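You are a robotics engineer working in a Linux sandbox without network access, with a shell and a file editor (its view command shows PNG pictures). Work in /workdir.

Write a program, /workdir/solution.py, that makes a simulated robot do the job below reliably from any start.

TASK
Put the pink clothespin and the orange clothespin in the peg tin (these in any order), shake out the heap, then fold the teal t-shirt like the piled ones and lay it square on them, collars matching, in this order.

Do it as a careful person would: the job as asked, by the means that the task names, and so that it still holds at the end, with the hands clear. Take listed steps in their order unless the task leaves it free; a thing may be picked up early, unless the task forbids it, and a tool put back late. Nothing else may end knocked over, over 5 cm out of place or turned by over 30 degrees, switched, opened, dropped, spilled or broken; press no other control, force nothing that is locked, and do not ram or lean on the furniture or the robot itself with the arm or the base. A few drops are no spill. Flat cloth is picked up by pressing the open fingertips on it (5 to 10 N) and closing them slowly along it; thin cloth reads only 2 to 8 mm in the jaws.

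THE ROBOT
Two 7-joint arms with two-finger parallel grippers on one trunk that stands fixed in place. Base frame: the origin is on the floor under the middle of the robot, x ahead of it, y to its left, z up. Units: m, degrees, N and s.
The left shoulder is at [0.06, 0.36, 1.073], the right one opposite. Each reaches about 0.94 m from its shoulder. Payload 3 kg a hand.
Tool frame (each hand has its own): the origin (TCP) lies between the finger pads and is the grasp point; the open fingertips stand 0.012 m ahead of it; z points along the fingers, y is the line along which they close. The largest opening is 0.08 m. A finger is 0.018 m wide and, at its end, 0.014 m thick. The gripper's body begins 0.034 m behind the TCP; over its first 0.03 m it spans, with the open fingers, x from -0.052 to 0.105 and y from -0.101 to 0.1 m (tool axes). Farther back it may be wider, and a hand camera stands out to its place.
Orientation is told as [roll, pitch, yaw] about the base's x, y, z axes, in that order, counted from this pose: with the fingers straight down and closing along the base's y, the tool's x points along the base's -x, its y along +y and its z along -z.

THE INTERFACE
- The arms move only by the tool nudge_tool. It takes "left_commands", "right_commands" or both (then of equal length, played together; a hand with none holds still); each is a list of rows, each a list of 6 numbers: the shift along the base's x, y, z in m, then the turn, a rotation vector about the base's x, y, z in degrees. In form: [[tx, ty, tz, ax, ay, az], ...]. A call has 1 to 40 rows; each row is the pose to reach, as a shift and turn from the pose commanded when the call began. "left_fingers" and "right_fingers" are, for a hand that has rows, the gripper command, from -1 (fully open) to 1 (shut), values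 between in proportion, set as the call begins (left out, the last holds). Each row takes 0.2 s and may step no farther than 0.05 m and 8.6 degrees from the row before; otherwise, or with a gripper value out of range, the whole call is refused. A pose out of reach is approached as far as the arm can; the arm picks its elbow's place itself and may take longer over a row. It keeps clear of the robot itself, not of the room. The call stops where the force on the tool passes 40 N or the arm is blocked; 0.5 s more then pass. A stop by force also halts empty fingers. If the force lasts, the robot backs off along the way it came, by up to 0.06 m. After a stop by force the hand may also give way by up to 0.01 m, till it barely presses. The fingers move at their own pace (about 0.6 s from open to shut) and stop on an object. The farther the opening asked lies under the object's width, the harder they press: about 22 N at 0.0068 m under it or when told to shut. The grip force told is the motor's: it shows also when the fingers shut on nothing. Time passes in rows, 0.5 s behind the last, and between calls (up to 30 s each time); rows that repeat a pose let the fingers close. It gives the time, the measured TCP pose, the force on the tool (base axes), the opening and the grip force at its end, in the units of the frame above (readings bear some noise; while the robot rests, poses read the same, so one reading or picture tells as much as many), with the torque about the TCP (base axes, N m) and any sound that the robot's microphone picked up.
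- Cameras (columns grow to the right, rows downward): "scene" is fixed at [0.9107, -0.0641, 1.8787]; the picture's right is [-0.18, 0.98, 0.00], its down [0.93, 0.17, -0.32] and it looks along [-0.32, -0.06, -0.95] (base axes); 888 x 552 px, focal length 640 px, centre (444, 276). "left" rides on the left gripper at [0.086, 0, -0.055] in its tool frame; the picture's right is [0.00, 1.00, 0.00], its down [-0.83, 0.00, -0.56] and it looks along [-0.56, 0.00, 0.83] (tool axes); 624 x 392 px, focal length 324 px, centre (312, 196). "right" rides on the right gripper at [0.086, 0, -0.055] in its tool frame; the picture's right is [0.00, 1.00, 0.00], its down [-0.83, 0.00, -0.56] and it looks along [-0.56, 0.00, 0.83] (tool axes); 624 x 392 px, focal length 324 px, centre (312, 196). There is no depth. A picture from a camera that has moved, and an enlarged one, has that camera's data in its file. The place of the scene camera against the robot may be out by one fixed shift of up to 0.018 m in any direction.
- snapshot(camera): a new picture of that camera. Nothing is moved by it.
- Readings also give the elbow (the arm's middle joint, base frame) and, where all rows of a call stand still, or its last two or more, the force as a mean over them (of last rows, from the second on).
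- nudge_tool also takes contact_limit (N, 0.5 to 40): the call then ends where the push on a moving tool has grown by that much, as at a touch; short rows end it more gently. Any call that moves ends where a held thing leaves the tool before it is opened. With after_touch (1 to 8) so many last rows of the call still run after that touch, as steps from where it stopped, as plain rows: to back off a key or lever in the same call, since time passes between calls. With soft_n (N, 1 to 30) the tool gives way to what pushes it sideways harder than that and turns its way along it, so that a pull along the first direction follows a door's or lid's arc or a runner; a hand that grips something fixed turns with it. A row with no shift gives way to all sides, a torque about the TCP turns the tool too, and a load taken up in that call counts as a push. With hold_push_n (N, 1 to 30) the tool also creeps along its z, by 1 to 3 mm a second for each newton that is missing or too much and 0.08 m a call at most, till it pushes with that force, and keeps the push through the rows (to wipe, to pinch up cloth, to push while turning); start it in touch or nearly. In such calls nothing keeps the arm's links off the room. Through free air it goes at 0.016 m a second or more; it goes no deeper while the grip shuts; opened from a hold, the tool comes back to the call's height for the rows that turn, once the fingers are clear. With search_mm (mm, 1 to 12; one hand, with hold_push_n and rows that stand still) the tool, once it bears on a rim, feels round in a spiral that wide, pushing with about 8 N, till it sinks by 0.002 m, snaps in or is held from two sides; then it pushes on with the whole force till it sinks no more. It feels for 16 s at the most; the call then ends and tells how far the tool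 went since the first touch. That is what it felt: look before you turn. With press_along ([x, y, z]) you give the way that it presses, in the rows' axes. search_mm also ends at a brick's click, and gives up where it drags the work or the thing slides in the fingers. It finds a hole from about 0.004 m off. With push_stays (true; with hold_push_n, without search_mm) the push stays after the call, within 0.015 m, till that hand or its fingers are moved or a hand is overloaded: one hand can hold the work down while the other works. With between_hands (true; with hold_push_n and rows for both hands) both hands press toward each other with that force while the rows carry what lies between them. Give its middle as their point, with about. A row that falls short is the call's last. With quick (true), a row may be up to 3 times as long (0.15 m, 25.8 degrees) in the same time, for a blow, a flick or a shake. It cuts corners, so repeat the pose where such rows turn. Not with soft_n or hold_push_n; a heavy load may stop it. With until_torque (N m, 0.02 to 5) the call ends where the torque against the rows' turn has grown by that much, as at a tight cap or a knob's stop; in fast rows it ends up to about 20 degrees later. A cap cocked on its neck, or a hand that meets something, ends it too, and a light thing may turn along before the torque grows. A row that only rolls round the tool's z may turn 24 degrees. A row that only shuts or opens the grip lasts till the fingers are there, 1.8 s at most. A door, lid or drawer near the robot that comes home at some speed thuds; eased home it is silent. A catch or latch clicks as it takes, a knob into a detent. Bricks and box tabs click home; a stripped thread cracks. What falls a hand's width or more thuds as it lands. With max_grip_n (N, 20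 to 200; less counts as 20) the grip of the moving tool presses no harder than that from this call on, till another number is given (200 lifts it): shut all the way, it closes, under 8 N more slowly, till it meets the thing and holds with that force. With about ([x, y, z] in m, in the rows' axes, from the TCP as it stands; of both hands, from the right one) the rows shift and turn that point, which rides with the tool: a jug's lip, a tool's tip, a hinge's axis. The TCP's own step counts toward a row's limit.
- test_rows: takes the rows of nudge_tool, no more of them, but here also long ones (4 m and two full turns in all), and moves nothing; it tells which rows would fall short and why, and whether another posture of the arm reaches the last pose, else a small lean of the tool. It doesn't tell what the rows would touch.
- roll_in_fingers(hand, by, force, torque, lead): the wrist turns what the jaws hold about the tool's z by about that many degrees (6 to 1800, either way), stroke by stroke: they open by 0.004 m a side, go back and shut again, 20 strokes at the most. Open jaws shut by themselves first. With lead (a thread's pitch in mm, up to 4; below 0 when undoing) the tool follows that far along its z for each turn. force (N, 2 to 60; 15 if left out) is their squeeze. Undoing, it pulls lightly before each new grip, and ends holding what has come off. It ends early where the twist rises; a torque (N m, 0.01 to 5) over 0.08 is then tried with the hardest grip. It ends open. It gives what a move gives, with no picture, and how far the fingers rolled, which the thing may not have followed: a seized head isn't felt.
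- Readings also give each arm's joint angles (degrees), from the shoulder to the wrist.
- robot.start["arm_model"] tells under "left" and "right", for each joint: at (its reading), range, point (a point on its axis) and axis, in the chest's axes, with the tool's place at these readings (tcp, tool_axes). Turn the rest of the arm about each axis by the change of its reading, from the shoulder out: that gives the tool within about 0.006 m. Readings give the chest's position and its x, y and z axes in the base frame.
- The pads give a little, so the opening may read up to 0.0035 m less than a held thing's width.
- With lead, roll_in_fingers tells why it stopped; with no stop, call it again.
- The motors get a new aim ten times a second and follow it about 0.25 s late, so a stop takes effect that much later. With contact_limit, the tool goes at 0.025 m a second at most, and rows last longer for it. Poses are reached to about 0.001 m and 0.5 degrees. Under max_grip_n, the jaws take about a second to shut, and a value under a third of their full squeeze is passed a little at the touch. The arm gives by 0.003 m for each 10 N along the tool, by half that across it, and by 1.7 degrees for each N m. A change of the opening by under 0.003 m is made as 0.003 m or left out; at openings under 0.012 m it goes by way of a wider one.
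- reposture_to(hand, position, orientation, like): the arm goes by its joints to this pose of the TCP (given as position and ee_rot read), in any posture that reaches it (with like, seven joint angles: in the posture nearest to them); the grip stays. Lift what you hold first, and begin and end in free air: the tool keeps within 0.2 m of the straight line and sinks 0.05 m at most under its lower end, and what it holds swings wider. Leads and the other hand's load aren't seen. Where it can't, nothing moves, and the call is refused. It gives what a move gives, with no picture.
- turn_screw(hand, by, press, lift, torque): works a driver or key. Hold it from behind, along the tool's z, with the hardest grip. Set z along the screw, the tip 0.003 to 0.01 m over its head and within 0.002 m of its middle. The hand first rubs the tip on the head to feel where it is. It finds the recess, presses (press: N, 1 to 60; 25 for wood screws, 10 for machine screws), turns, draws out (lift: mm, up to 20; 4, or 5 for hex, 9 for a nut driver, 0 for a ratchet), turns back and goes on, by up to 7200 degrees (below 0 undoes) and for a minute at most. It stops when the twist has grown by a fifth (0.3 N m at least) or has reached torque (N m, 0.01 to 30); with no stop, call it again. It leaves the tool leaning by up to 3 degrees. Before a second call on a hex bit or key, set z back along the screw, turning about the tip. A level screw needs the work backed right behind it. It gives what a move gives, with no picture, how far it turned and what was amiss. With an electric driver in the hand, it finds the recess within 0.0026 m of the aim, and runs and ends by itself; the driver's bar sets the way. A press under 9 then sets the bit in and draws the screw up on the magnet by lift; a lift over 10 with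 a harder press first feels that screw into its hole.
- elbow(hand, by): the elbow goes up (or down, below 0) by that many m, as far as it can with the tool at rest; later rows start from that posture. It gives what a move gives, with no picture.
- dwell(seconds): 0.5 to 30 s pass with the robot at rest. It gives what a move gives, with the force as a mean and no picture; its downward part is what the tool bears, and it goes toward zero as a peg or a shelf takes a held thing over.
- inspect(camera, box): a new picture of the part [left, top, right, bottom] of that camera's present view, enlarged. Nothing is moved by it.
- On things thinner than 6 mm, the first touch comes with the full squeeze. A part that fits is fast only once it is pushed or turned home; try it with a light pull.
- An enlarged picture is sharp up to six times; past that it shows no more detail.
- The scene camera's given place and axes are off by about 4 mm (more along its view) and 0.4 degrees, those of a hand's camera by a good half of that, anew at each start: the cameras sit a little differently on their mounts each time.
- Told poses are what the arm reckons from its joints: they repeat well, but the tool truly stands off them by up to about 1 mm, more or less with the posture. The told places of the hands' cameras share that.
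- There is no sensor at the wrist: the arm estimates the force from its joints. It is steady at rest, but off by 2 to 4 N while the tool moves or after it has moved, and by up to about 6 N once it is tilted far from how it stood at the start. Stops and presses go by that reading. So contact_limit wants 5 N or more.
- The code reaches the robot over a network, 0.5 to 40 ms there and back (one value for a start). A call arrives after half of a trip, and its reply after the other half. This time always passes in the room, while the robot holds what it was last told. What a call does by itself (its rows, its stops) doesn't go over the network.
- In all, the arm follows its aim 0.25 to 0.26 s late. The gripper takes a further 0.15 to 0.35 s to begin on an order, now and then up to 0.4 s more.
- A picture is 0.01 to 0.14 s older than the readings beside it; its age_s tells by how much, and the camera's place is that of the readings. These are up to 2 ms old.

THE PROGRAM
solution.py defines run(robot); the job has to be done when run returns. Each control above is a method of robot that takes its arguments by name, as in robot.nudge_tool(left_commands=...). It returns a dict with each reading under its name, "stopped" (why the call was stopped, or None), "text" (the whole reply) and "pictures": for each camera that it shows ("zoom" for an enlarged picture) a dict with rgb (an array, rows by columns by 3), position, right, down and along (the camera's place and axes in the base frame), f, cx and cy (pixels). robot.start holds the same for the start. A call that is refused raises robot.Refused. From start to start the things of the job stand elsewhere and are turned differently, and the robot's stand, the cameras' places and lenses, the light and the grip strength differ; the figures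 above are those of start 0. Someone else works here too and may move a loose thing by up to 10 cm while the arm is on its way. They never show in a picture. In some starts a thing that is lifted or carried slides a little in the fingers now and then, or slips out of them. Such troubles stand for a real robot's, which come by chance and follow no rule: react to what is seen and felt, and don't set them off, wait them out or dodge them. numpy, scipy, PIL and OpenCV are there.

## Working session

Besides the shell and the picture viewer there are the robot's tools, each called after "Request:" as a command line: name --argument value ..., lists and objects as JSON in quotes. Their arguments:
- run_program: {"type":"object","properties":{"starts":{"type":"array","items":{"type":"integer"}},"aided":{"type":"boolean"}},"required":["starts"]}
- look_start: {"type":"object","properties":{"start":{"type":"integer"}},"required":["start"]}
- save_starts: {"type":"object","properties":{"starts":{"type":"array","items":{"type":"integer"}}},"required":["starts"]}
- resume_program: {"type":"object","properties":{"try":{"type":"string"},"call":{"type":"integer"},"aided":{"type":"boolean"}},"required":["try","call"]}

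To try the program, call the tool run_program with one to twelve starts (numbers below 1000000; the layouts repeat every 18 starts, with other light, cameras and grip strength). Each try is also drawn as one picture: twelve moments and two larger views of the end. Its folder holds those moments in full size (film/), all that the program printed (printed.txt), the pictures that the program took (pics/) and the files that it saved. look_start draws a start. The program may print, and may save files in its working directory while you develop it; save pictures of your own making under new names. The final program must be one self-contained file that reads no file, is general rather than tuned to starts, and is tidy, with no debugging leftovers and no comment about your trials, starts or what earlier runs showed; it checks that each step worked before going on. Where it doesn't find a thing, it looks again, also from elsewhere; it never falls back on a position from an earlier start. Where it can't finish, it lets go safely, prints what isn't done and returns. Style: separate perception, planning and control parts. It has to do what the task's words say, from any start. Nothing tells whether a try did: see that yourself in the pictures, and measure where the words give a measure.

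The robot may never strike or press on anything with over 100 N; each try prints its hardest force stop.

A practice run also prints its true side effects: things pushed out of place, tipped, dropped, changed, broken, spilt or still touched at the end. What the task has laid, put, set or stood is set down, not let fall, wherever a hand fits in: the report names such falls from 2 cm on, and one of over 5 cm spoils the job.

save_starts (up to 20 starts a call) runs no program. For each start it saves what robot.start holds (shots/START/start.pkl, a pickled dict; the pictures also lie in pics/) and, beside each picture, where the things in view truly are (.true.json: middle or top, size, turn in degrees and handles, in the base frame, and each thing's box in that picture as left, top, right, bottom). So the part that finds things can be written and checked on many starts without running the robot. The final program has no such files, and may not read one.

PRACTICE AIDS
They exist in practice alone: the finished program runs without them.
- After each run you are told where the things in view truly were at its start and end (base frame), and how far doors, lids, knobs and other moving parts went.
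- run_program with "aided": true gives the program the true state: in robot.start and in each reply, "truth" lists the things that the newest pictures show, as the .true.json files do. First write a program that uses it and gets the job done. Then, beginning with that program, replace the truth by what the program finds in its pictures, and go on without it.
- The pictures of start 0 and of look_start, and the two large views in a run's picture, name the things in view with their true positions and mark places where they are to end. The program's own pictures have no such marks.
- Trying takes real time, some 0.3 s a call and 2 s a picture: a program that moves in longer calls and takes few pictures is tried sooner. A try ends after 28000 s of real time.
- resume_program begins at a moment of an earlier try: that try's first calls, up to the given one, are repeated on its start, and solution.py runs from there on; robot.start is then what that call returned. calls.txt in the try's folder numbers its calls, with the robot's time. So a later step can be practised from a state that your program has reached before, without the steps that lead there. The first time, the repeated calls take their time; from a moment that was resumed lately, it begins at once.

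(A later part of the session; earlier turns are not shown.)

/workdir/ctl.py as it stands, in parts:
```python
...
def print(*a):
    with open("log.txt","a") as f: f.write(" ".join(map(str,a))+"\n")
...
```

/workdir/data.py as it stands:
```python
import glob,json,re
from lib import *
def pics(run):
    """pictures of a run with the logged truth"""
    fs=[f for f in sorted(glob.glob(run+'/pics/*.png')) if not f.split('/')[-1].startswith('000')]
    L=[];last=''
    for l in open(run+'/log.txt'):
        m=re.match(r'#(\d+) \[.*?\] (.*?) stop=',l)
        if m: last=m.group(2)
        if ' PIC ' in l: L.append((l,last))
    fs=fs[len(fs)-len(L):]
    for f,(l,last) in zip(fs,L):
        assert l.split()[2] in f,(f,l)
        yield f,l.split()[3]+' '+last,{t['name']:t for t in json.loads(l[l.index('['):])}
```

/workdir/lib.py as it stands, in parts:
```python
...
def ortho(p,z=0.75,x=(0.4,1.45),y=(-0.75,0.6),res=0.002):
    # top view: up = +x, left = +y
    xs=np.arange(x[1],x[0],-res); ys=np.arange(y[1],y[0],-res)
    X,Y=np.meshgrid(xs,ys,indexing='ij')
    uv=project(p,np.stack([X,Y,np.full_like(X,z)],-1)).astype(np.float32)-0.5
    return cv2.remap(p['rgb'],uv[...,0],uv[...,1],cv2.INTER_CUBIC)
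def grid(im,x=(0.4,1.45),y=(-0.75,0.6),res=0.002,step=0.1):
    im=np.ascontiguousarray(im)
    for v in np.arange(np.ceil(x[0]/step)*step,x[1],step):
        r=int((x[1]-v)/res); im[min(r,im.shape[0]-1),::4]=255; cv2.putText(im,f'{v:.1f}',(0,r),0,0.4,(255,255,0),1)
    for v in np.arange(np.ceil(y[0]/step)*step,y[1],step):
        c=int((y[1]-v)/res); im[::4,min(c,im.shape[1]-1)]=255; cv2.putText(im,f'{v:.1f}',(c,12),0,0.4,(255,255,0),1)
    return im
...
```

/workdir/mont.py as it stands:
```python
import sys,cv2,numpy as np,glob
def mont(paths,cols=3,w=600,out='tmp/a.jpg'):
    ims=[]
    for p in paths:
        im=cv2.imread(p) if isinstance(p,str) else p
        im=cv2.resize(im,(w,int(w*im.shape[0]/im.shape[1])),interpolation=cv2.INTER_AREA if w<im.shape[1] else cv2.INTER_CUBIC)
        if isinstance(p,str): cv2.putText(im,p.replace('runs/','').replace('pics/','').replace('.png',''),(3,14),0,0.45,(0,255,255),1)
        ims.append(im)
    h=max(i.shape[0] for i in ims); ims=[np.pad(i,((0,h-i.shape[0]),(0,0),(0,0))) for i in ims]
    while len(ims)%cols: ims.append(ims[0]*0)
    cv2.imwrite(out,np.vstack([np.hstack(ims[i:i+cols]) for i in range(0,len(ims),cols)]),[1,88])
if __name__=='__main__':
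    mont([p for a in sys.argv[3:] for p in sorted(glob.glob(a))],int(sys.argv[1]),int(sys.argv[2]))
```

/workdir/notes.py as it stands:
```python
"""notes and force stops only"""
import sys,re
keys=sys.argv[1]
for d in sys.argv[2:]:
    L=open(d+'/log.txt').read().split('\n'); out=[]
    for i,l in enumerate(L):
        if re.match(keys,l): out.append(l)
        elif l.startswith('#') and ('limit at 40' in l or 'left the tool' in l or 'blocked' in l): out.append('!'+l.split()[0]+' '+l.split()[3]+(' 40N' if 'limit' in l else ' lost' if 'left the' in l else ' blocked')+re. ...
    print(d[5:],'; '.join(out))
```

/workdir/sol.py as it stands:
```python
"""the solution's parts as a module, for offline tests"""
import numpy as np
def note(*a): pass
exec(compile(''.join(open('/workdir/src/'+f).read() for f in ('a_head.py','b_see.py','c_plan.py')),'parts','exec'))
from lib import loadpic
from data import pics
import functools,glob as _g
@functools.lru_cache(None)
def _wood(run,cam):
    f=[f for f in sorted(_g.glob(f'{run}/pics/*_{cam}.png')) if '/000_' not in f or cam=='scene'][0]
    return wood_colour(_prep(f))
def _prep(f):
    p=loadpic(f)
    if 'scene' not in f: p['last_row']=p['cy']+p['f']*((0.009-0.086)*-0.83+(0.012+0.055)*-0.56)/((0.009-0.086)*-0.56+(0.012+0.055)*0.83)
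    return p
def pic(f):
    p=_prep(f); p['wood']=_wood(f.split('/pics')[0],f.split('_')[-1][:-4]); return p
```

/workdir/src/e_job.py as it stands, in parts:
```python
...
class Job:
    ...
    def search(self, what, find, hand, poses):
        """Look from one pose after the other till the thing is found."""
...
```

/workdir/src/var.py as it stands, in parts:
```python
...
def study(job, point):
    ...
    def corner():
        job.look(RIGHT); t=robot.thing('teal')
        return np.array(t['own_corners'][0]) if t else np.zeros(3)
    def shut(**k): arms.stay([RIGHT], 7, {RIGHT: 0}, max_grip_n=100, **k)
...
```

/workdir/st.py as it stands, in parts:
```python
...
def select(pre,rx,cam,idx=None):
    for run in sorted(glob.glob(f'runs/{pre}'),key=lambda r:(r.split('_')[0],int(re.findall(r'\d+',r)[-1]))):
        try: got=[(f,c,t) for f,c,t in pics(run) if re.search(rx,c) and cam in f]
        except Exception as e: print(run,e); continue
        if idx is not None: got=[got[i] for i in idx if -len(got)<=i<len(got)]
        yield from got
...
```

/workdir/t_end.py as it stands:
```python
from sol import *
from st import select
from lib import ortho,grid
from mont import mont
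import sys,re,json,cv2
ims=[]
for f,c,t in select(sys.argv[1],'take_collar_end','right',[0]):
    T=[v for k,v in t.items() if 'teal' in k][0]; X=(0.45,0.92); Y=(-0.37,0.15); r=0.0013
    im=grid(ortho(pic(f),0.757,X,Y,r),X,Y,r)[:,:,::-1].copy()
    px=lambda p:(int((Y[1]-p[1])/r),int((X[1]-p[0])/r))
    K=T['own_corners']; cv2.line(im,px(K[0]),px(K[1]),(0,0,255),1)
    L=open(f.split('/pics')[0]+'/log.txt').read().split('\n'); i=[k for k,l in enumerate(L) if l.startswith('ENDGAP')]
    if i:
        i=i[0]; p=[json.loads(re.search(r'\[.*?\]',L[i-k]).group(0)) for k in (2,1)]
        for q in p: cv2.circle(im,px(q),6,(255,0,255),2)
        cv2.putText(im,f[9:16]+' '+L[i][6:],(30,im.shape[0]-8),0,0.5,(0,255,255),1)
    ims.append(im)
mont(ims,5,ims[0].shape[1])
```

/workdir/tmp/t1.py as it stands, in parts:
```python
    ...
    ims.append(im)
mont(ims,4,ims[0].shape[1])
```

View /workdir/tmp/a.jpg

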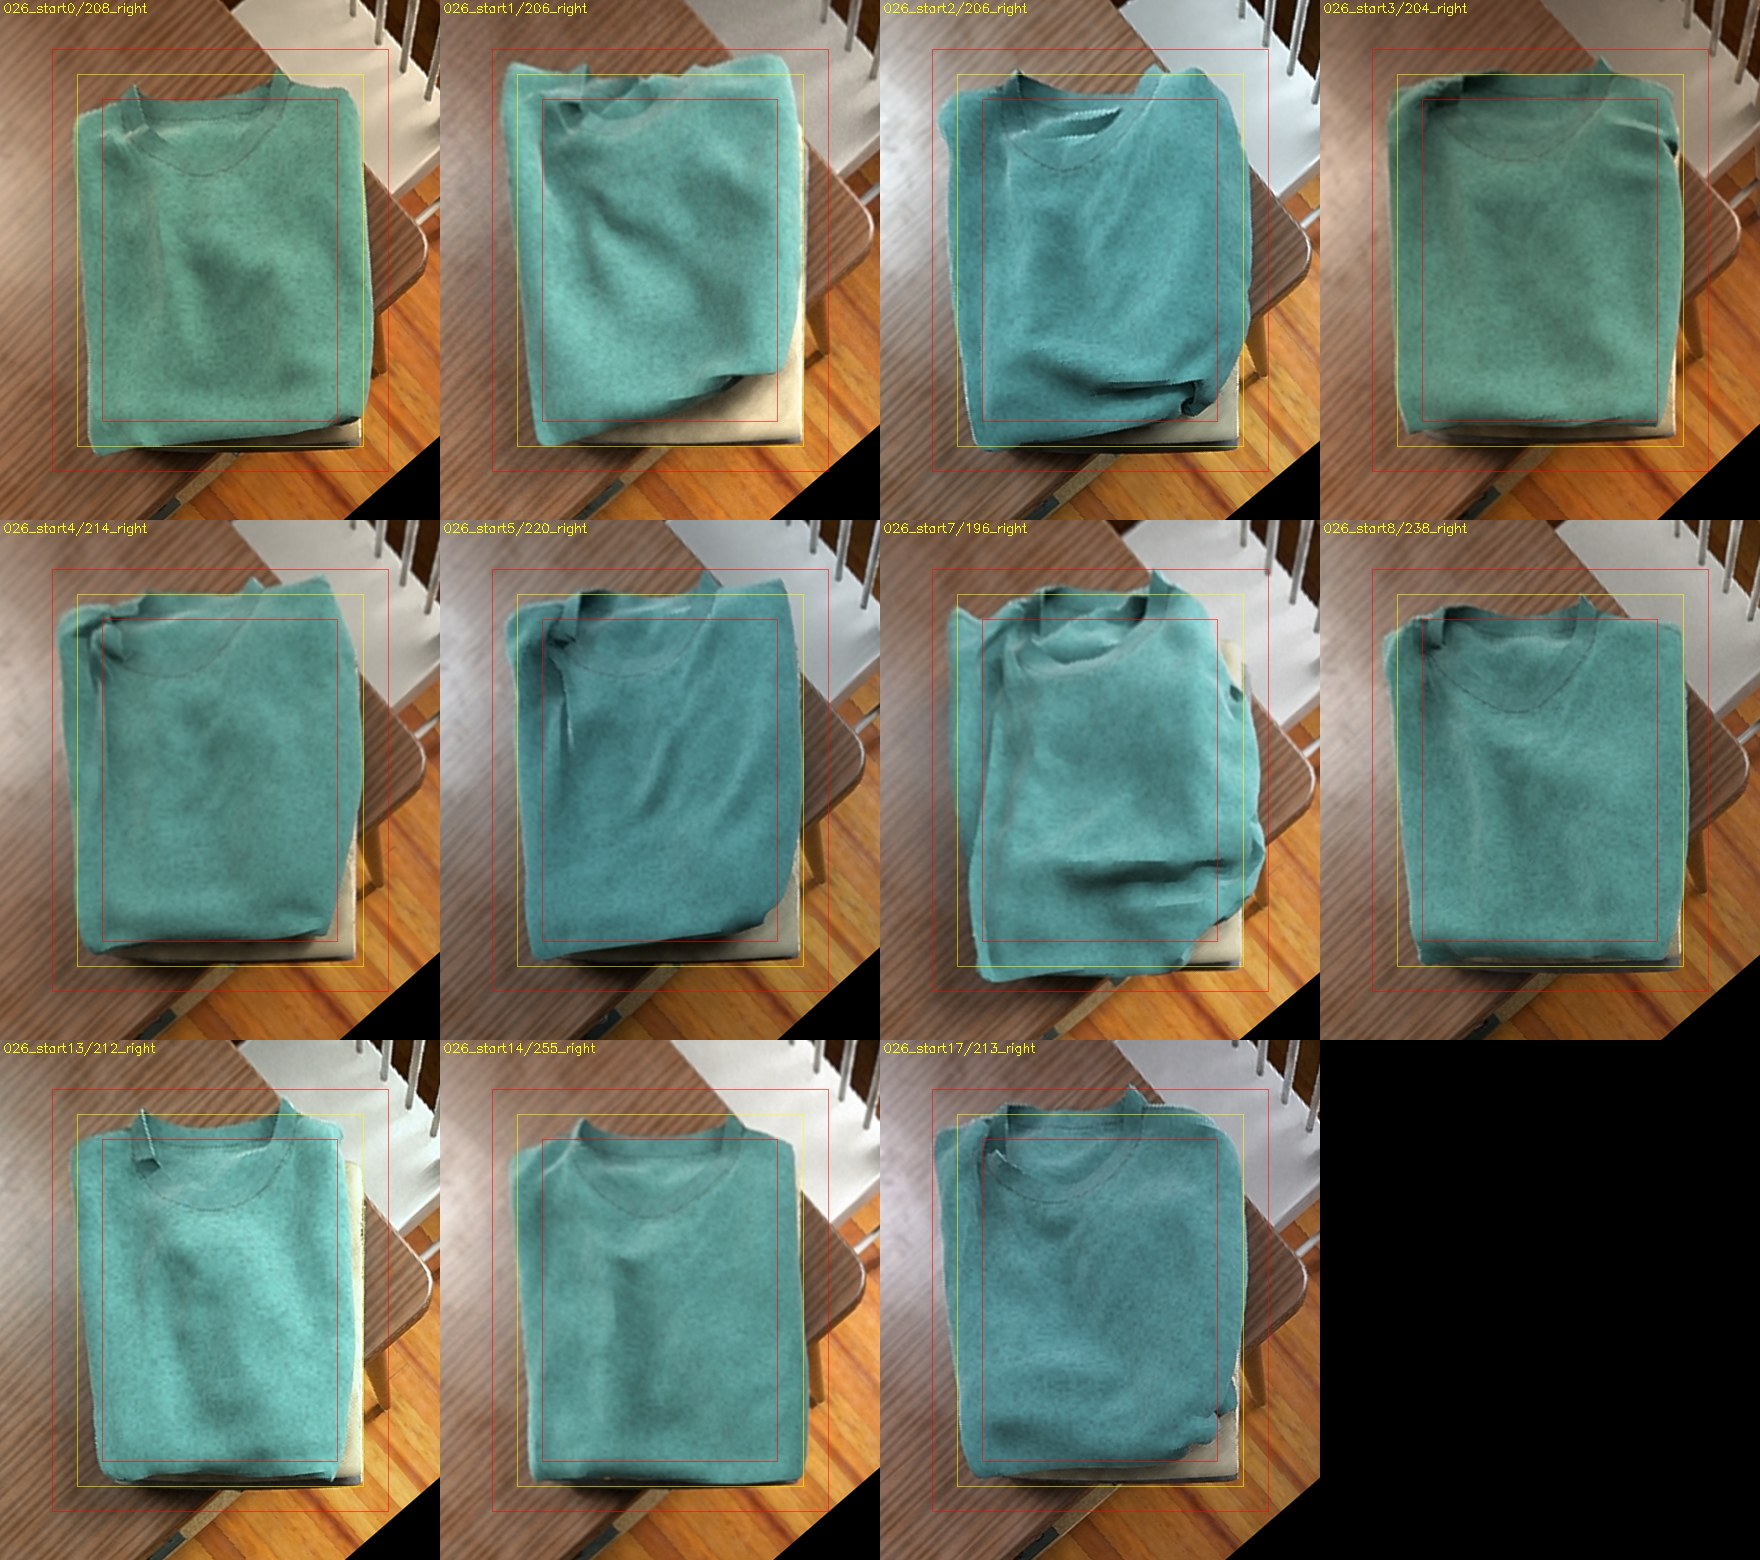

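```bash
cd /workdir && python3 notes.py 'CROSS|FOLDEDGE|NECKFIT|WIDTH' runs/026_* | cut -c1-420; sed -i 's/X=(0.45,0.92)/X=(0.48,0.95)/' t_end.py; python3 - <<'E'
import re
s=open('/workdir/t_end.py').read()
s=s.replace("i=i[0]; p=[json.loads(re.search(r'\\[.*?\\]',L[i-k]).group(0)) for k in (2,1)]","i=i[0]; j=[k for k,l in enumerate(L) if re.search('press:\\d+ (study|pinch)',l) and k>max(m for m,x in enumerate(L) if 'PIC right take_collar_end' in x)][0]; p=[json.loads(re.search(r'\\[.*?\\]',L[j+k]).group(0)) for k in (1,2)]")
s=s.replace("mont(ims,5,","mont(ims,4,")
open('/workdir/t_end.py','w').write(s)
E
python3 t_end.py '026_*'; cp tmp/a.jpg tmp/b.jpg; python3 st.py '026_*' 'take_waist|look_from.*take_waist' left z 0.753 2>/dev/null; python3 st.py '026_*' 'take_waist' left 0.753 0.48,1.08,-0.45,0.3 0.0016 4
```

```text
026_start0 WIDTH 0.4368; NECKFIT [0.7803, 0.1328] 87.4475 0.0008; CROSS [0.7654, -0.2028] -2.5525 [0.7519, -0.4665] 85.1009 [-0.238, 0.204] -0.2086 0.1298; FOLDEDGE [0.5721, 0.06] -0.008 -0.082; NECKFIT [0.8431, -0.1675] -1.4341 0.0012
026_start1 !#106 pinch:822 40Nr; WIDTH 0.4468; NECKFIT [0.7827, 0.1221] 84.1205 0.001; CROSS [0.7483, -0.2121] -5.8795 [0.7173, -0.4985] 78.6901 [-0.222, 0.224] -0.1923 0.1475; FOLDEDGE [0.5724, 0.0596] -0.01 -0.076; NECKFIT [0.8613, -0.1845] -8.8567 0.0011
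026_start13 !#113 pinch:822 40Nr; WIDTH 0.4444; NECKFIT [0.742, 0.1296] 92.689 0.0009; CROSS [0.7425, -0.2064] 0.0908 [0.7719, -0.4909] 88.0908 [-0.216, 0.216] -0.1855 0.1525; FOLDEDGE [0.574, 0.0595] -0.01 -0.068; NECKFIT [0.8458, -0.1378] 0.9277 0.0009
026_start14 WIDTH 0.4308; NECKFIT [0.7749, 0.1471] 88.7266 0.001; CROSS [0.7631, -0.1887] -2.0 [0.7607, -0.4807] 84.0626 [-0.24, 0.218] -0.2063 0.132; FOLDEDGE [0.5717, 0.055] -0.004 -0.084; NECKFIT [0.8374, -0.1642] -3.0341 0.001
026_start17 WIDTH 0.4208; NECKFIT [0.7515, 0.1141] 89.4686 0.0009; CROSS [0.7398, -0.2217] -2.0 [0.7456, -0.4859] 84.2894 [-0.202, 0.212] -0.1829 0.1553; FOLDEDGE [0.5722, 0.0699] -0.004 -0.082; NECKFIT [0.8568, -0.1586] -3.0594 0.0027
026_start2 WIDTH 0.4348; NECKFIT [0.7703, 0.1512] 85.0815 0.0006; CROSS [0.7448, -0.1838] -4.3402 [0.7156, -0.4805] 83.6598 [-0.224, 0.238] -0.1884 0.1506; FOLDEDGE [0.5725, 0.0522] 0.0 -0.088; NECKFIT [0.8346, -0.1829] -7.0945 0.0033
026_start3 WIDTH 0.4252; NECKFIT [0.7643, 0.1606] 88.1578 0.0009; CROSS [0.7526, -0.1752] -2.0 [0.7438, -0.4451] 82.4054 [-0.218, 0.212] -0.1957 0.1425; FOLDEDGE [0.5722, 0.0663] -0.004 -0.08; NECKFIT [0.8509, -0.1594] -0.2158 0.0028; !#178 slide_pile:795 40Nr
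026_start4 WIDTH 0.4364; NECKFIT [0.7586, 0.1259] 90.1288 0.0012; CROSS [0.7524, -0.21] -1.0529 [0.76, -0.4881] 86.9471 [-0.232, 0.216] -0.1954 0.1426; FOLDEDGE [0.5719, 0.0527] -0.004 -0.08; NECKFIT [0.848, -0.1727] -5.3936 0.0026
026_start5 WIDTH 0.4348; NECKFIT [0.7649, 0.123] 91.9904 0.001; CROSS [0.7655, -0.213] 0.0908 [0.7871, -0.4732] 88.0908 [-0.232, 0.202] -0.2085 0.1295; FOLDEDGE [0.5716, 0.0666] -0.004 -0.078; NECKFIT [0.8541, -0.1571] -2.2968 0.0022
026_start7 WIDTH 0.4488; NECKFIT [0.7614, 0.1463] 85.7272 0.0007; CROSS [0.7452, -0.1893] -2.7636 [0.7138, -0.4879] 85.2364 [-0.23, 0.23] -0.1884 0.15; FOLDEDGE [0.5729, 0.0475] -0.004 -0.088; NECKFIT [0.8559, -0.1982] -2.9422 0.0041
026_start8 !#117 pinch:822 40Nr; WIDTH 0.4348; NECKFIT [0.7556, 0.1453] 91.1461 0.0008; CROSS [0.7439, -0.1905] -2.0 [0.7684, -0.4765] 85.9958 [-0.218, 0.242] -0.187 0.1512; FOLDEDGE [0.5718, 0.059] 0.004 -0.08; NECKFIT [0.8376, -0.1669] -3.2472 0.0028
026_start9 !#98 pinch:822 40Nr; WIDTH 0.4284; NECKFIT [0.755, 0.1332] 88.6013 0.0008; CROSS [0.7432, -0.2026] -2.0 [0.7394, -0.4846] 85.9958 [-0.216, 0.218] -0.1864 0.1518/workdir/t_end.py:14: SyntaxWarning: invalid escape sequence '\d'
  i=i[0]; j=[k for k,l in enumerate(L) if re.search('press:\d+ (study|pinch)',l) and k>max(m for m,x in enumerate(L) if 'PIC right take_collar_end' in x)][0]; p=[json.loads(re.search(r'\[.*?\]',L[j+k]).group(0)) for k in (1,2)]
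Traceback (most recent call last):
<unknown>:1: SyntaxWarning: invalid escape sequence '\d'
  File "/workdir/t_end.py", line 14, in <module>
    i=i[0]; j=[k for k,l in enumerate(L) if re.search('press:\d+ (study|pinch)',l) and k>max(m for m,x in enumerate(L) if 'PIC right take_collar_end' in x)][0]; p=[json.loads(re.search(r'\[.*?\]',L[j+k]).group(0)) for k in (1,2)]
                                                                                         ~~~^^^^^^^^^^^^^^^^^^^^^^^^^^^^^^^^^^^^^^^^^^^^^^^^^^^^^^^^^^^^^^^
ValueError: max() iterable argument is empty
```

View /workdir/tmp/b.jpg

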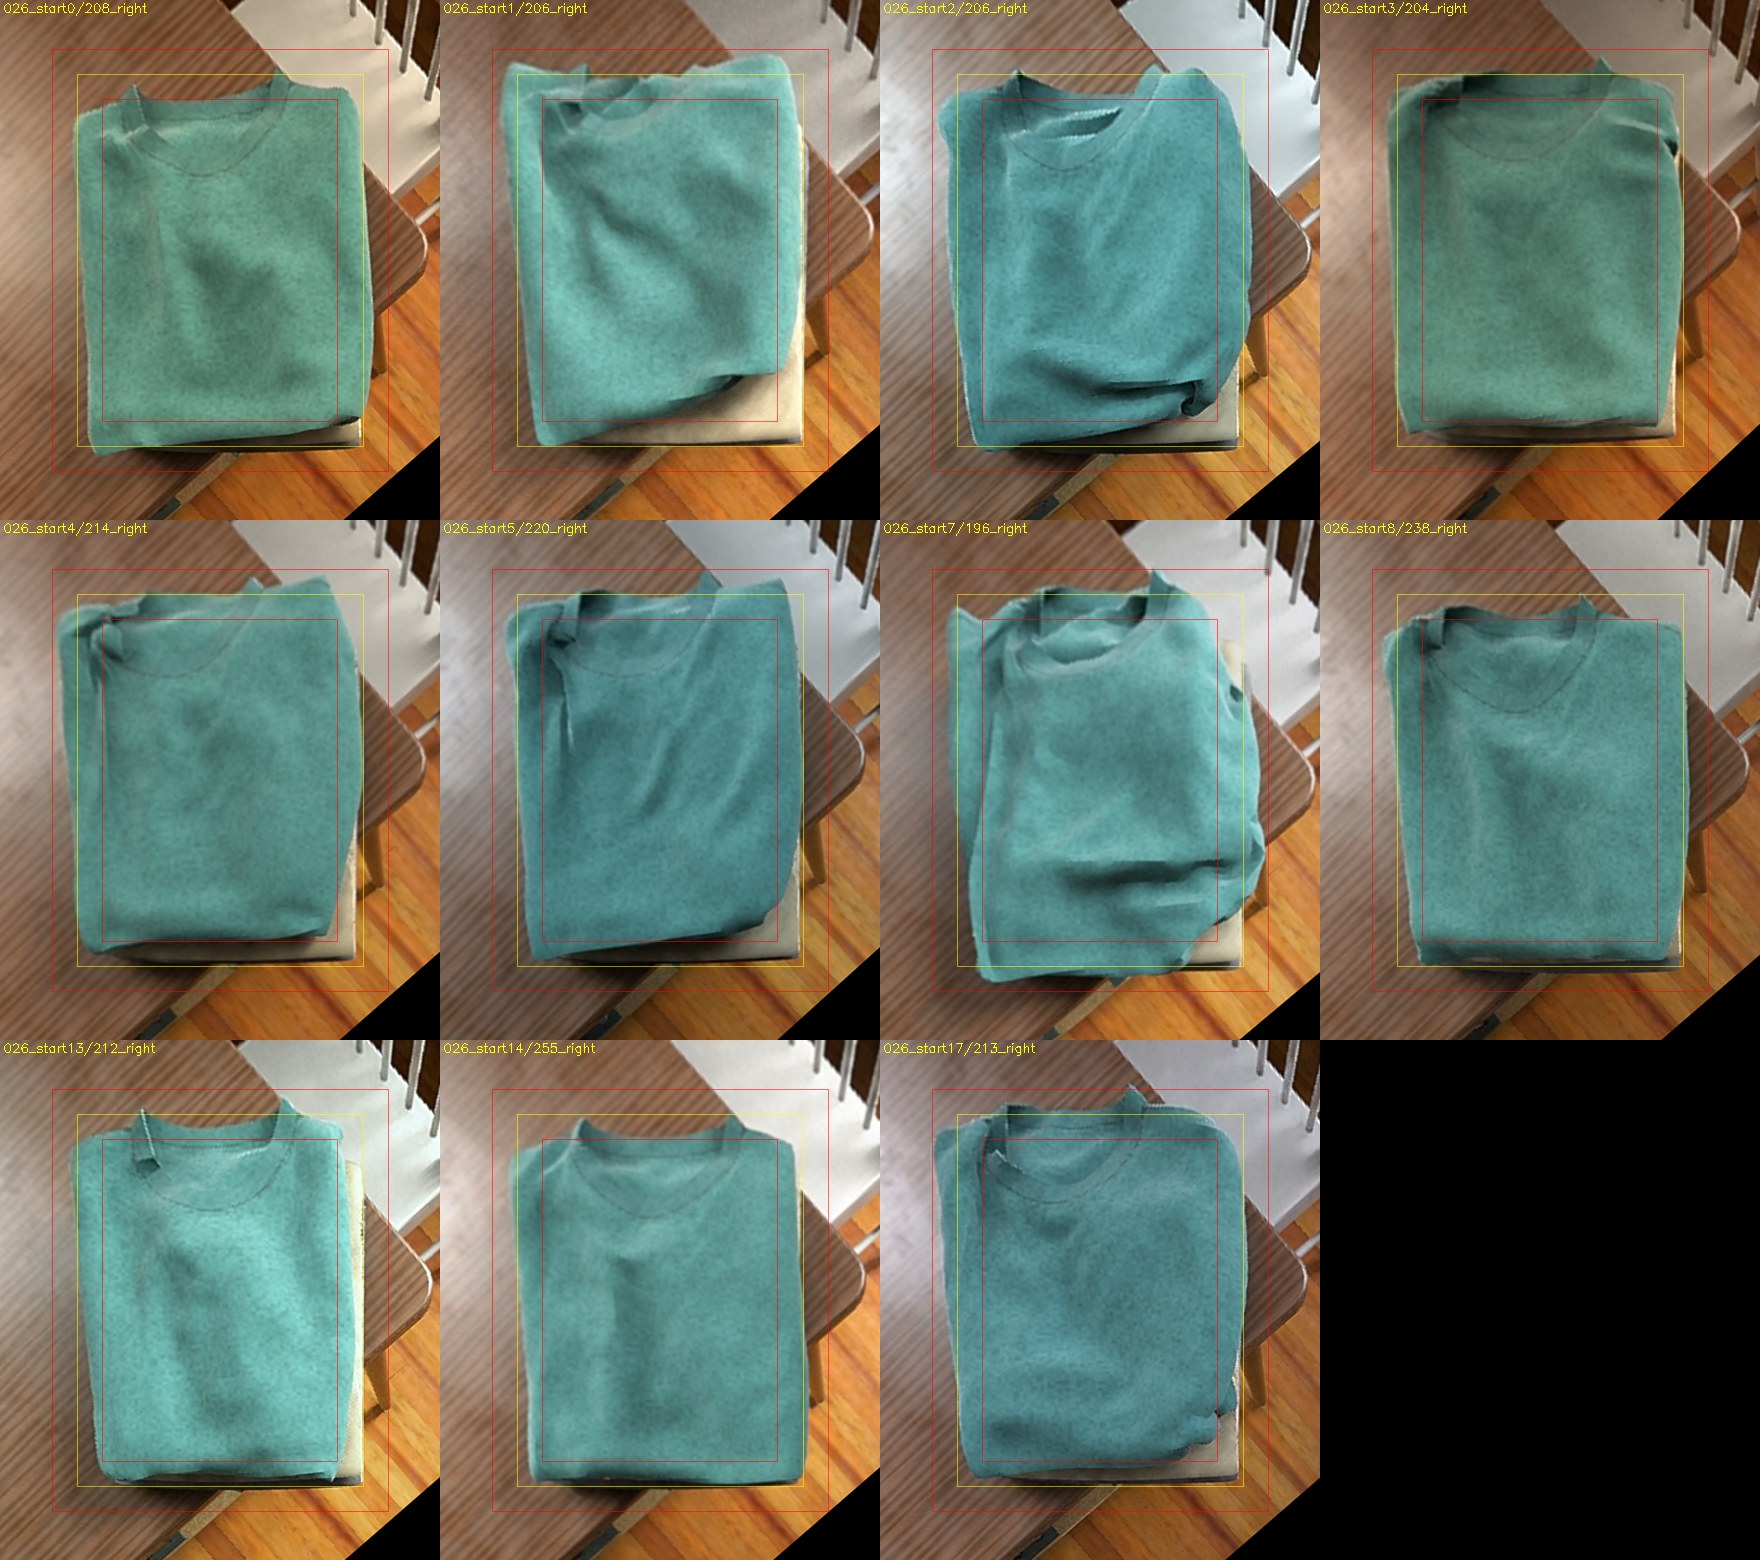

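View /workdir/tmp/a.jpg

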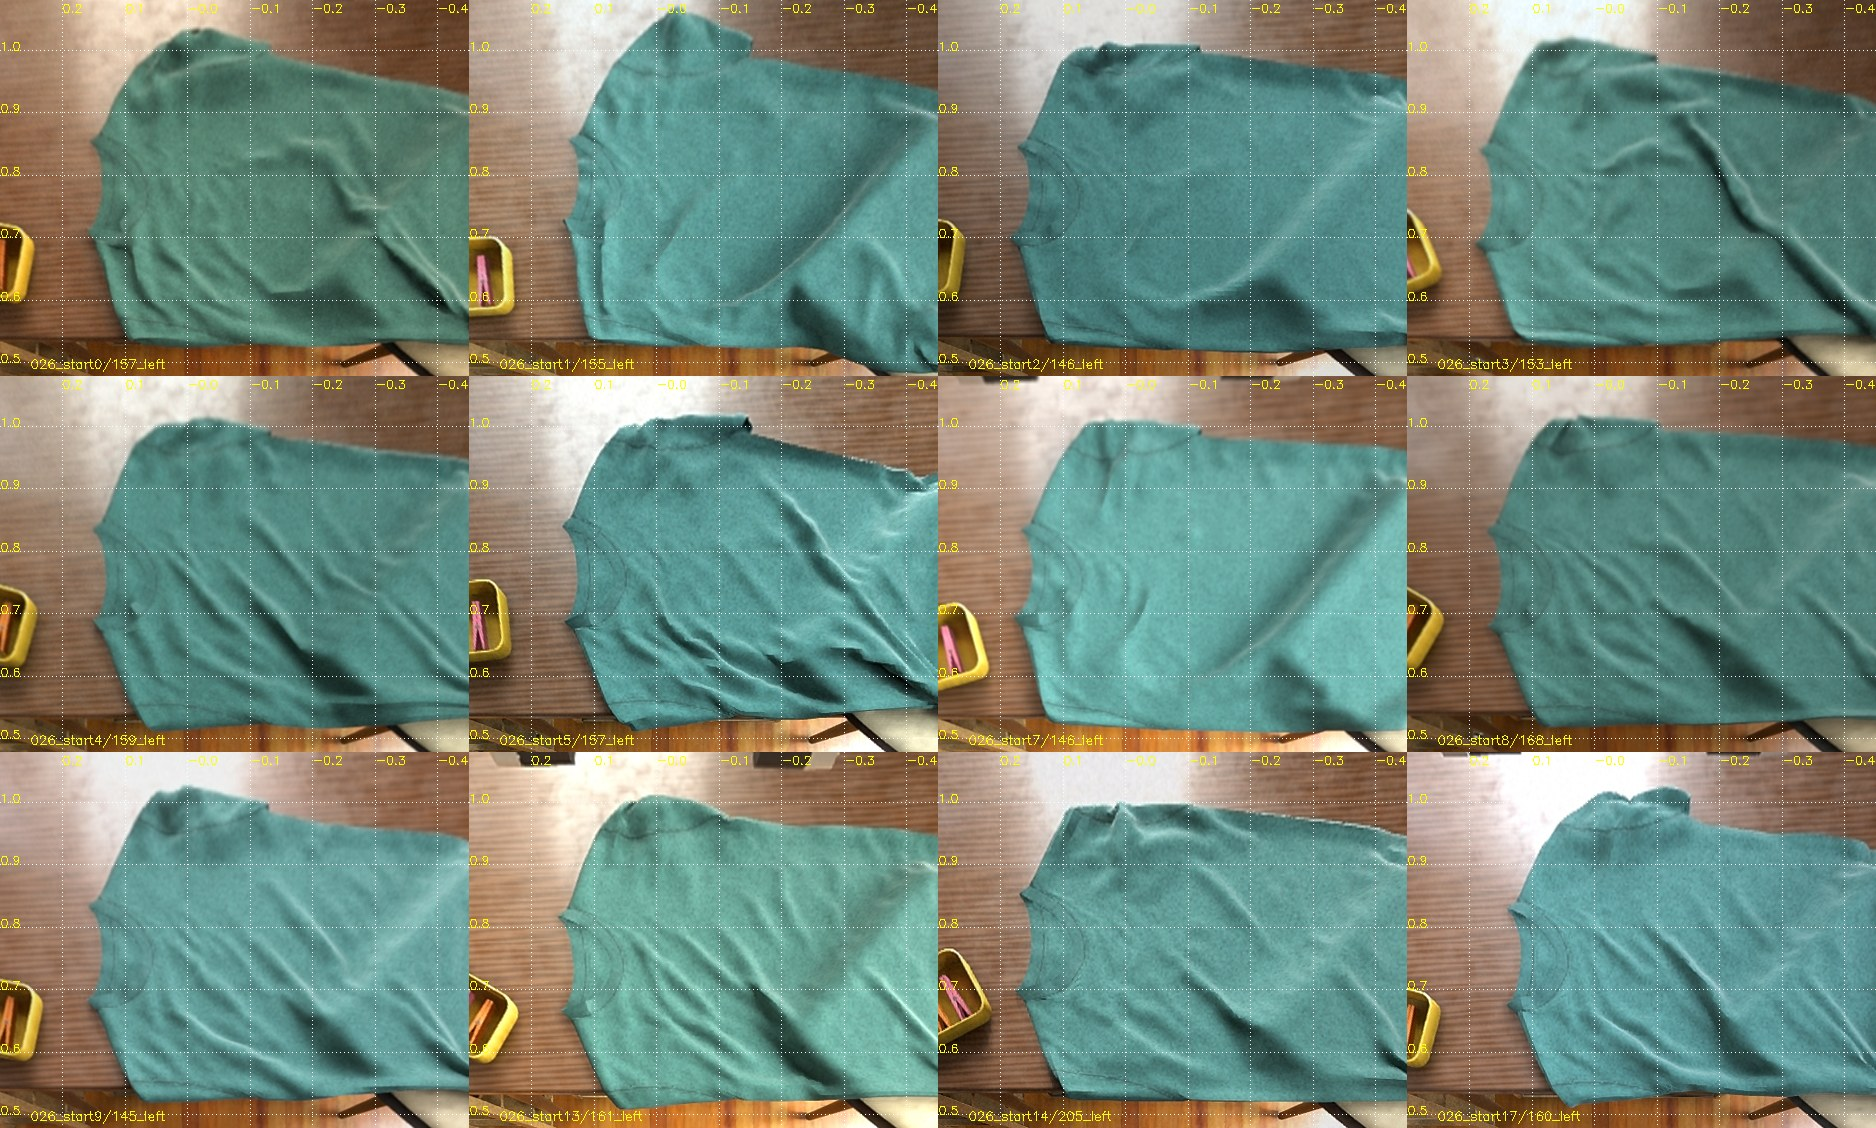

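```bash
cd /workdir && cat > t_end.py <<'E'
from sol import *
from st import select
from lib import ortho,grid
from mont import mont
import sys,re,json,cv2
ims=[]
for f,c,t in select(sys.argv[1],'take_collar_end','right',[0]):
    T=[v for k,v in t.items() if 'teal' in k][0]; X=(0.44,0.93); Y=(-0.40,0.15); r=0.0013
    im=grid(ortho(pic(f),0.757,X,Y,r),X,Y,r)[:,:,::-1].copy()
    px=lambda p:(int((Y[1]-p[1])/r),int((X[1]-p[0])/r))
    K=T['own_corners']; cv2.line(im,px(K[0]),px(K[1]),(0,0,255),1)
    L=open(f.split('/pics')[0]+'/log.txt').read().split('\n'); i=[k for k,l in enumerate(L) if l.startswith('ENDGAP')]
    if i:
        k0=[m for m,x in enumerate(L) if x.startswith('NECKFIT') and m<i[0]][-1]; j=[k for k,l in enumerate(L) if 'press:' in l and k>k0][0]
        for q in [json.loads(re.search(r'\[.*?\]',L[j+k]).group(0)) for k in (1,2)]: cv2.circle(im,px(q),6,(255,0,255),2)
        cv2.putText(im,f[9:16]+' '+L[i[0]][6:],(30,im.shape[0]-8),0,0.5,(0,255,255),1)
    ims.append(im)
mont(ims,4,ims[0].shape[1])
E
python3 t_end.py '026_*'; cp tmp/a.jpg tmp/b.jpg; python3 - <<'E'
from data import pics
import glob,re,numpy as np
for run in sorted(glob.glob('/workdir/runs/026_*'),key=lambda r:int(re.findall(r'\d+',r)[-1])):
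    P=[(f,c,t) for f,c,t in pics(run) if c.startswith('lay_on_pile') and 'scene' in f]
    if not P: continue
    b=[t['folded beige t-shirt'] for f,c,t in pics(run) if 'bring_pile' in c or 'search' in c if 'folded beige t-shirt' in t and t['folded beige t-shirt']['yaw']<-120][-1]
    c=np.array(b['centre'][:2]); a=np.radians(b['yaw']+90); R=np.array([[np.cos(a),np.sin(a)],[-np.sin(a),np.cos(a)]])
    loc=lambda p:np.r_[R@(np.array(p[:2])-c),p[2]-0.789].round(3).tolist()
    T=P[0][2]['teal t-shirt']
    print(run[-7:],b['yaw']+90,'hemL',loc(T['own_corners'][0]),'hemR',loc(T['own_corners'][1]),'slR',loc(T['own_corners'][2]),'slL',loc(T['own_corners'][3]),'neck',loc(T['neck']))
E
```

```text
(no output)
```

View /workdir/tmp/b.jpg

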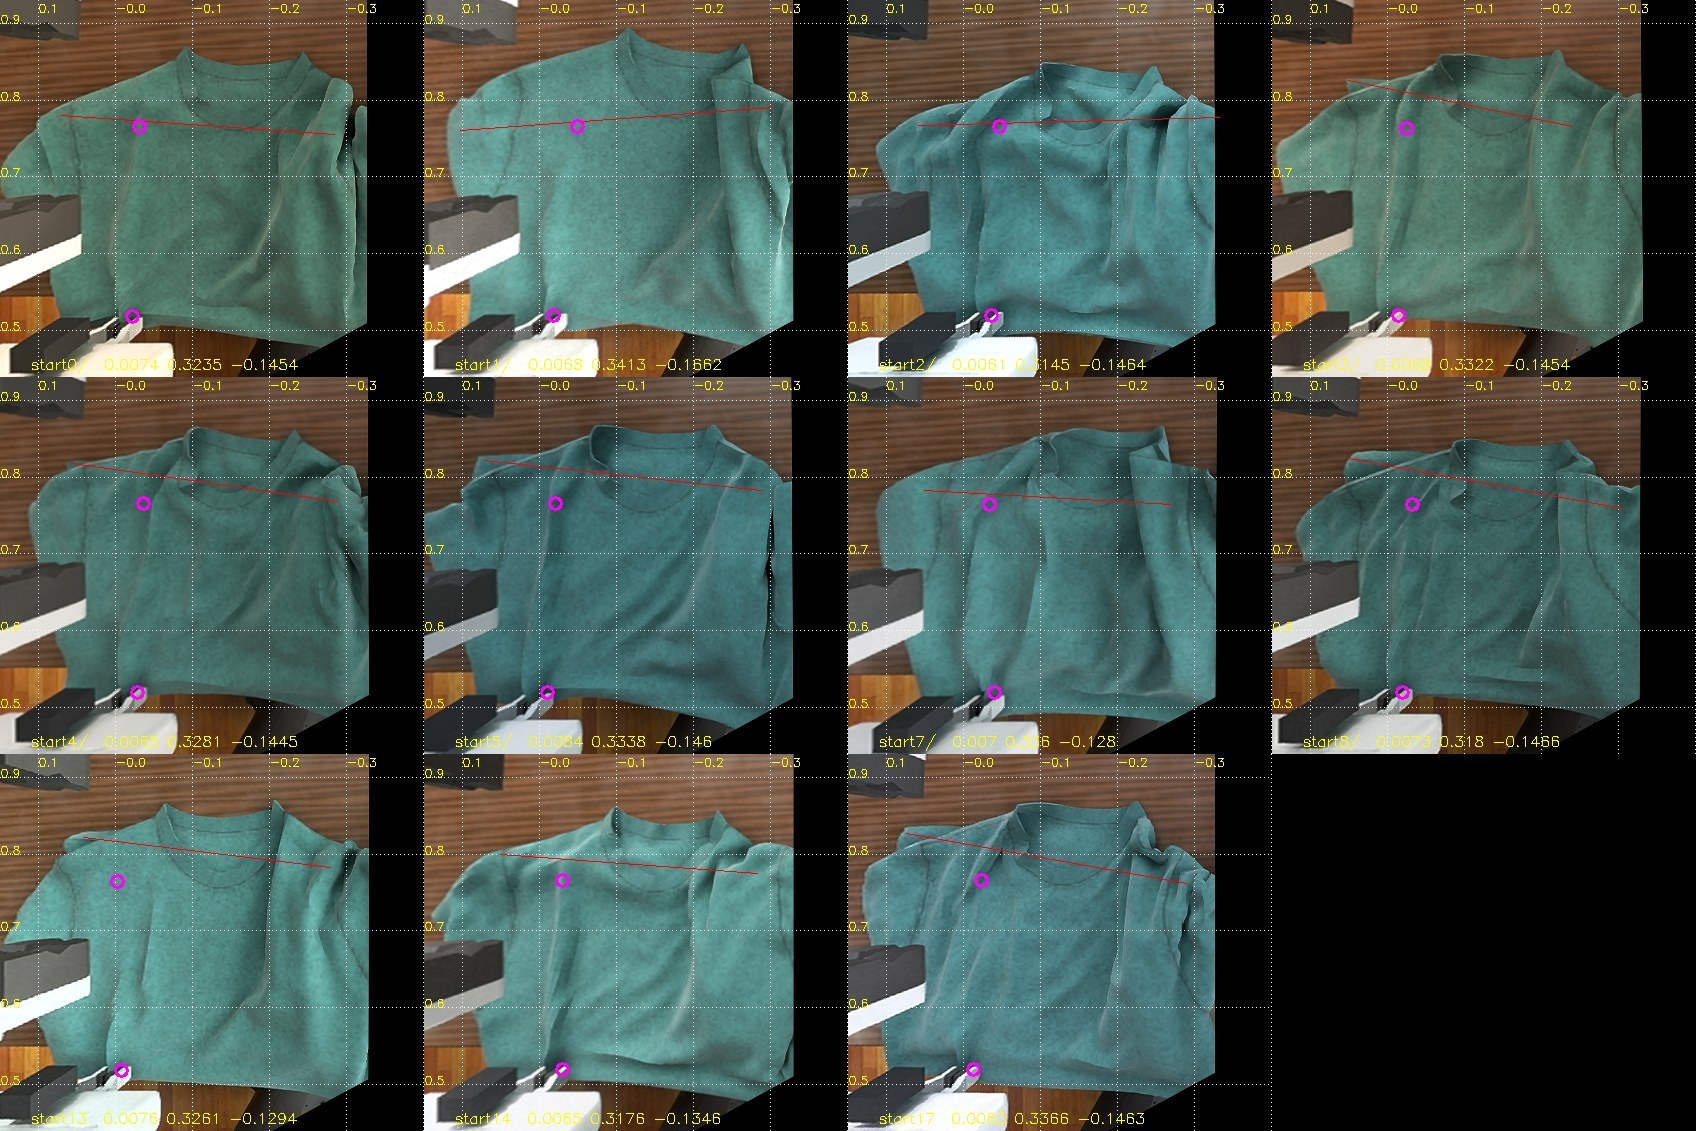

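```bash
cd /workdir && cat data.py fin.py; cat > t_hang.py <<'E'
from data import pics
import glob,re,sys,numpy as np
for run in sorted(glob.glob('runs/'+sys.argv[1]),key=lambda r:int(re.findall(r'\d+',r)[-1])):
    A=list(pics(run))
    P=[(f,c,t) for f,c,t in A if re.match('(look:\\d+ )?lay_on_pile',c) and 'scene' in f]
    if not P: continue
    b=[t['folded beige t-shirt'] for f,c,t in A if 'folded beige t-shirt' in t and t['folded beige t-shirt']['yaw']<-120][-1]
    c=np.array(b['centre'][:2]); a=np.radians(b['yaw']+90); R=np.array([[np.cos(a),np.sin(a)],[-np.sin(a),np.cos(a)]])
    loc=lambda p:' '.join('%4d'%v for v in 1000*np.r_[R@(np.array(p[:2])-c),p[2]-0.789])
    for k in map(int,sys.argv[2].split(',')):
        T=P[k][2].get('teal t-shirt')
        if T: print(run[-7:].rjust(8),k,b['yaw']+90,'|hemL',loc(T['own_corners'][0]),'|hemR',loc(T['own_corners'][1]),'|slR',loc(T['own_corners'][2]),'|slL',loc(T['own_corners'][3]),'|neck',loc(T['neck']))
E
python3 t_hang.py '026_*' 0;python3 t_hang.py '026_*' 1
```

```text
import glob,json,re
from lib import *
def pics(run):
    """pictures of a run with the logged truth"""
    fs=[f for f in sorted(glob.glob(run+'/pics/*.png')) if not f.split('/')[-1].startswith('000')]
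    L=[];last=''
    for l in open(run+'/log.txt'):
        m=re.match(r'#(\d+) \[.*?\] (.*?) stop=',l)
        if m: last=m.group(2)
        if ' PIC ' in l: L.append((l,last))
    fs=fs[len(fs)-len(L):]
    for f,(l,last) in zip(fs,L):
        assert l.split()[2] in f,(f,l)
        yield f,l.split()[3]+' '+last,{t['name']:t for t in json.loads(l[l.index('['):])}
"""final state in the pile's frame: fin.py runglob caller_regex cam idx"""
import sys,glob,re
from data import pics
from lib import *
from mont import mont
def frame_ortho(p,c,ang,z,res=0.001,A=0.26,B=0.22):
    a=np.arange(A,-A,-res); b=np.arange(B,-B,-res); X,Y=np.meshgrid(a,b,indexing='ij'); t=np.radians(ang)
    P=np.stack([c[0]+X*np.cos(t)-Y*np.sin(t),c[1]+X*np.sin(t)+Y*np.cos(t),np.full_like(X,z)],-1)
    uv=project(p,P).astype(np.float32)-0.5
    im=cv2.remap(p['rgb'],uv[...,0],uv[...,1],cv2.INTER_CUBIC)[:,:,::-1].copy()
    for m,col in((0,(0,255,255)),(0.025,(0,0,255)),(-0.025,(0,0,255))):
        o=im.copy(); cv2.rectangle(o,(int((B-0.143-m)/res),int((A-0.186-m)/res)),(int((B+0.143+m)/res),int((A+0.186+m)/res)),col,1); im=cv2.addWeighted(im,0.45,o,0.55,0)
    return im
if __name__=='__main__':
    ims=[]; idx=[int(i) for i in sys.argv[4].split(',')]; res=float(sys.argv[5]) if len(sys.argv)>5 else 0.0012
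    for run in sorted(glob.glob('runs/'+sys.argv[1]),key=lambda r:(r.split('_')[0],int(re.findall(r'\d+',r)[-1]))):
        b=None; got=[]
        for f,c,t in pics(run):
            b=t.get('folded beige t-shirt',b)
            if re.search(sys.argv[2],c) and sys.argv[3] in f: got.append((f,b))
        for i in idx:
            if -len(got)<=i<len(got):
                f,b=got[i]; im=frame_ortho(loadpic(f),b['centre'],b['yaw']+90,0.797,res)
                cv2.putText(im,f.replace('runs/','').replace('pics/','')[:-4],(3,12),0,0.42,(0,255,255),1); ims.append(im)
    mont(ims,min(len(ims),int(sys.argv[6]) if len(sys.argv)>6 else 4),ims[0].shape[1])
 _start0 0 -41.0 |hemL  124   70  398 |hemR  114   72  141 |slR   48   14   31 |slL   15   86  303 |neck  164   57  384
 _start1 0 -41.0 |hemL   99   68  366 |hemR  162   98  211 |slR  107   -6   51 |slL   80   82  307 |neck  166   61  380
 _start2 0 -40.0 |hemL  127   89  404 |hemR  139   82  153 |slR   54   27   34 |slL   44   96  315 |neck  159   19  388
 _start3 0 -43.0 |hemL  153   72  430 |hemR  106   45   93 |slR   62  -24   37 |slL   24   84  309 |neck  165   36  374
 _start4 0 -41.0 |hemL  150   83  410 |hemR  140   71  138 |slR   78  -26   54 |slL   50   71  305 |neck  170   47  388
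 _start5 0 -42.0 |hemL  140   84  400 |hemR  154   77  137 |slR   85   -6   27 |slL   39   85  301 |neck  166   30  376
 _start7 0 -40.0 |hemL  114   72  410 |hemR   81  149  144 |slR   39  -14   28 |slL   76   91  323 |neck  173   39  354
 _start8 0 -41.0 |hemL  148   76  420 |hemR  116   59  109 |slR   47  -13   40 |slL   28   78  307 |neck  153   21  392
 start13 0 -41.0 |hemL  158   69  467 |hemR  102  102   82 |slR   56   34   18 |slL   33   82  309 |neck  168   32  370
 start14 0 -41.0 |hemL  125   82  432 |hemR  102   75  114 |slR   25   28   22 |slL   28   83  311 |neck  155   46  368
 start17 0 -41.0 |hemL  154   72  416 |hemR  116   91  133 |slR   62    0   51 |slL   66   82  309 |neck  162   19  386
 _start0 1 -41.0 |hemL  121   36    2 |hemR  125  -45    2 |slR   54    1    1 |slL   18  -56   12 |neck  169   15    2
 _start1 1 -41.0 |hemL   93   12   14 |hemR  167  -90   14 |slR   91   18    1 |slL   85  -49   12 |neck  182   21    8
 _start2 1 -40.0 |hemL  124   41    5 |hemR  137  -31    2 |slR   45    4    1 |slL   45  -35   20 |neck  169    9    2
 _start3 1 -43.0 |hemL  150   66    2 |hemR   99   -2    2 |slR   57   31    1 |slL   28  -40   13 |neck  184    4    2
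 _start4 1 -41.0 |hemL  147   54    2 |hemR  139  -26    2 |slR   72   15    1 |slL   52  -45   18 |neck  190   29    1
 _start5 1 -42.0 |hemL  138   40    2 |hemR  157  -22    7 |slR   81   36    1 |slL   44  -44   16 |neck  192   18   -2
 _start7 1 -40.0 |hemL  111   47   12 |hemR   81   19    2 |slR   30   -4    1 |slL   74  -34   19 |neck  191  -11    0
 _start8 1 -41.0 |hemL  150   60    6 |hemR  117  -19    1 |slR   40   26    1 |slL   35  -44   10 |neck  169   26    2
 start13 1 -41.0 |hemL  159  104   13 |hemR   94   49    1 |slR   51   19    1 |slL   34  -37   23 |neck  179    3    2
 start14 1 -41.0 |hemL  124   65    2 |hemR   95  -12    9 |slR   32    1    1 |slL   37  -47   13 |neck  165    0    2
 start17 1 -41.0 |hemL  149   56    5 |hemR  112  -10    2 |slR   59   -4    1 |slL   69  -41   20 |neck  194   27    1
```

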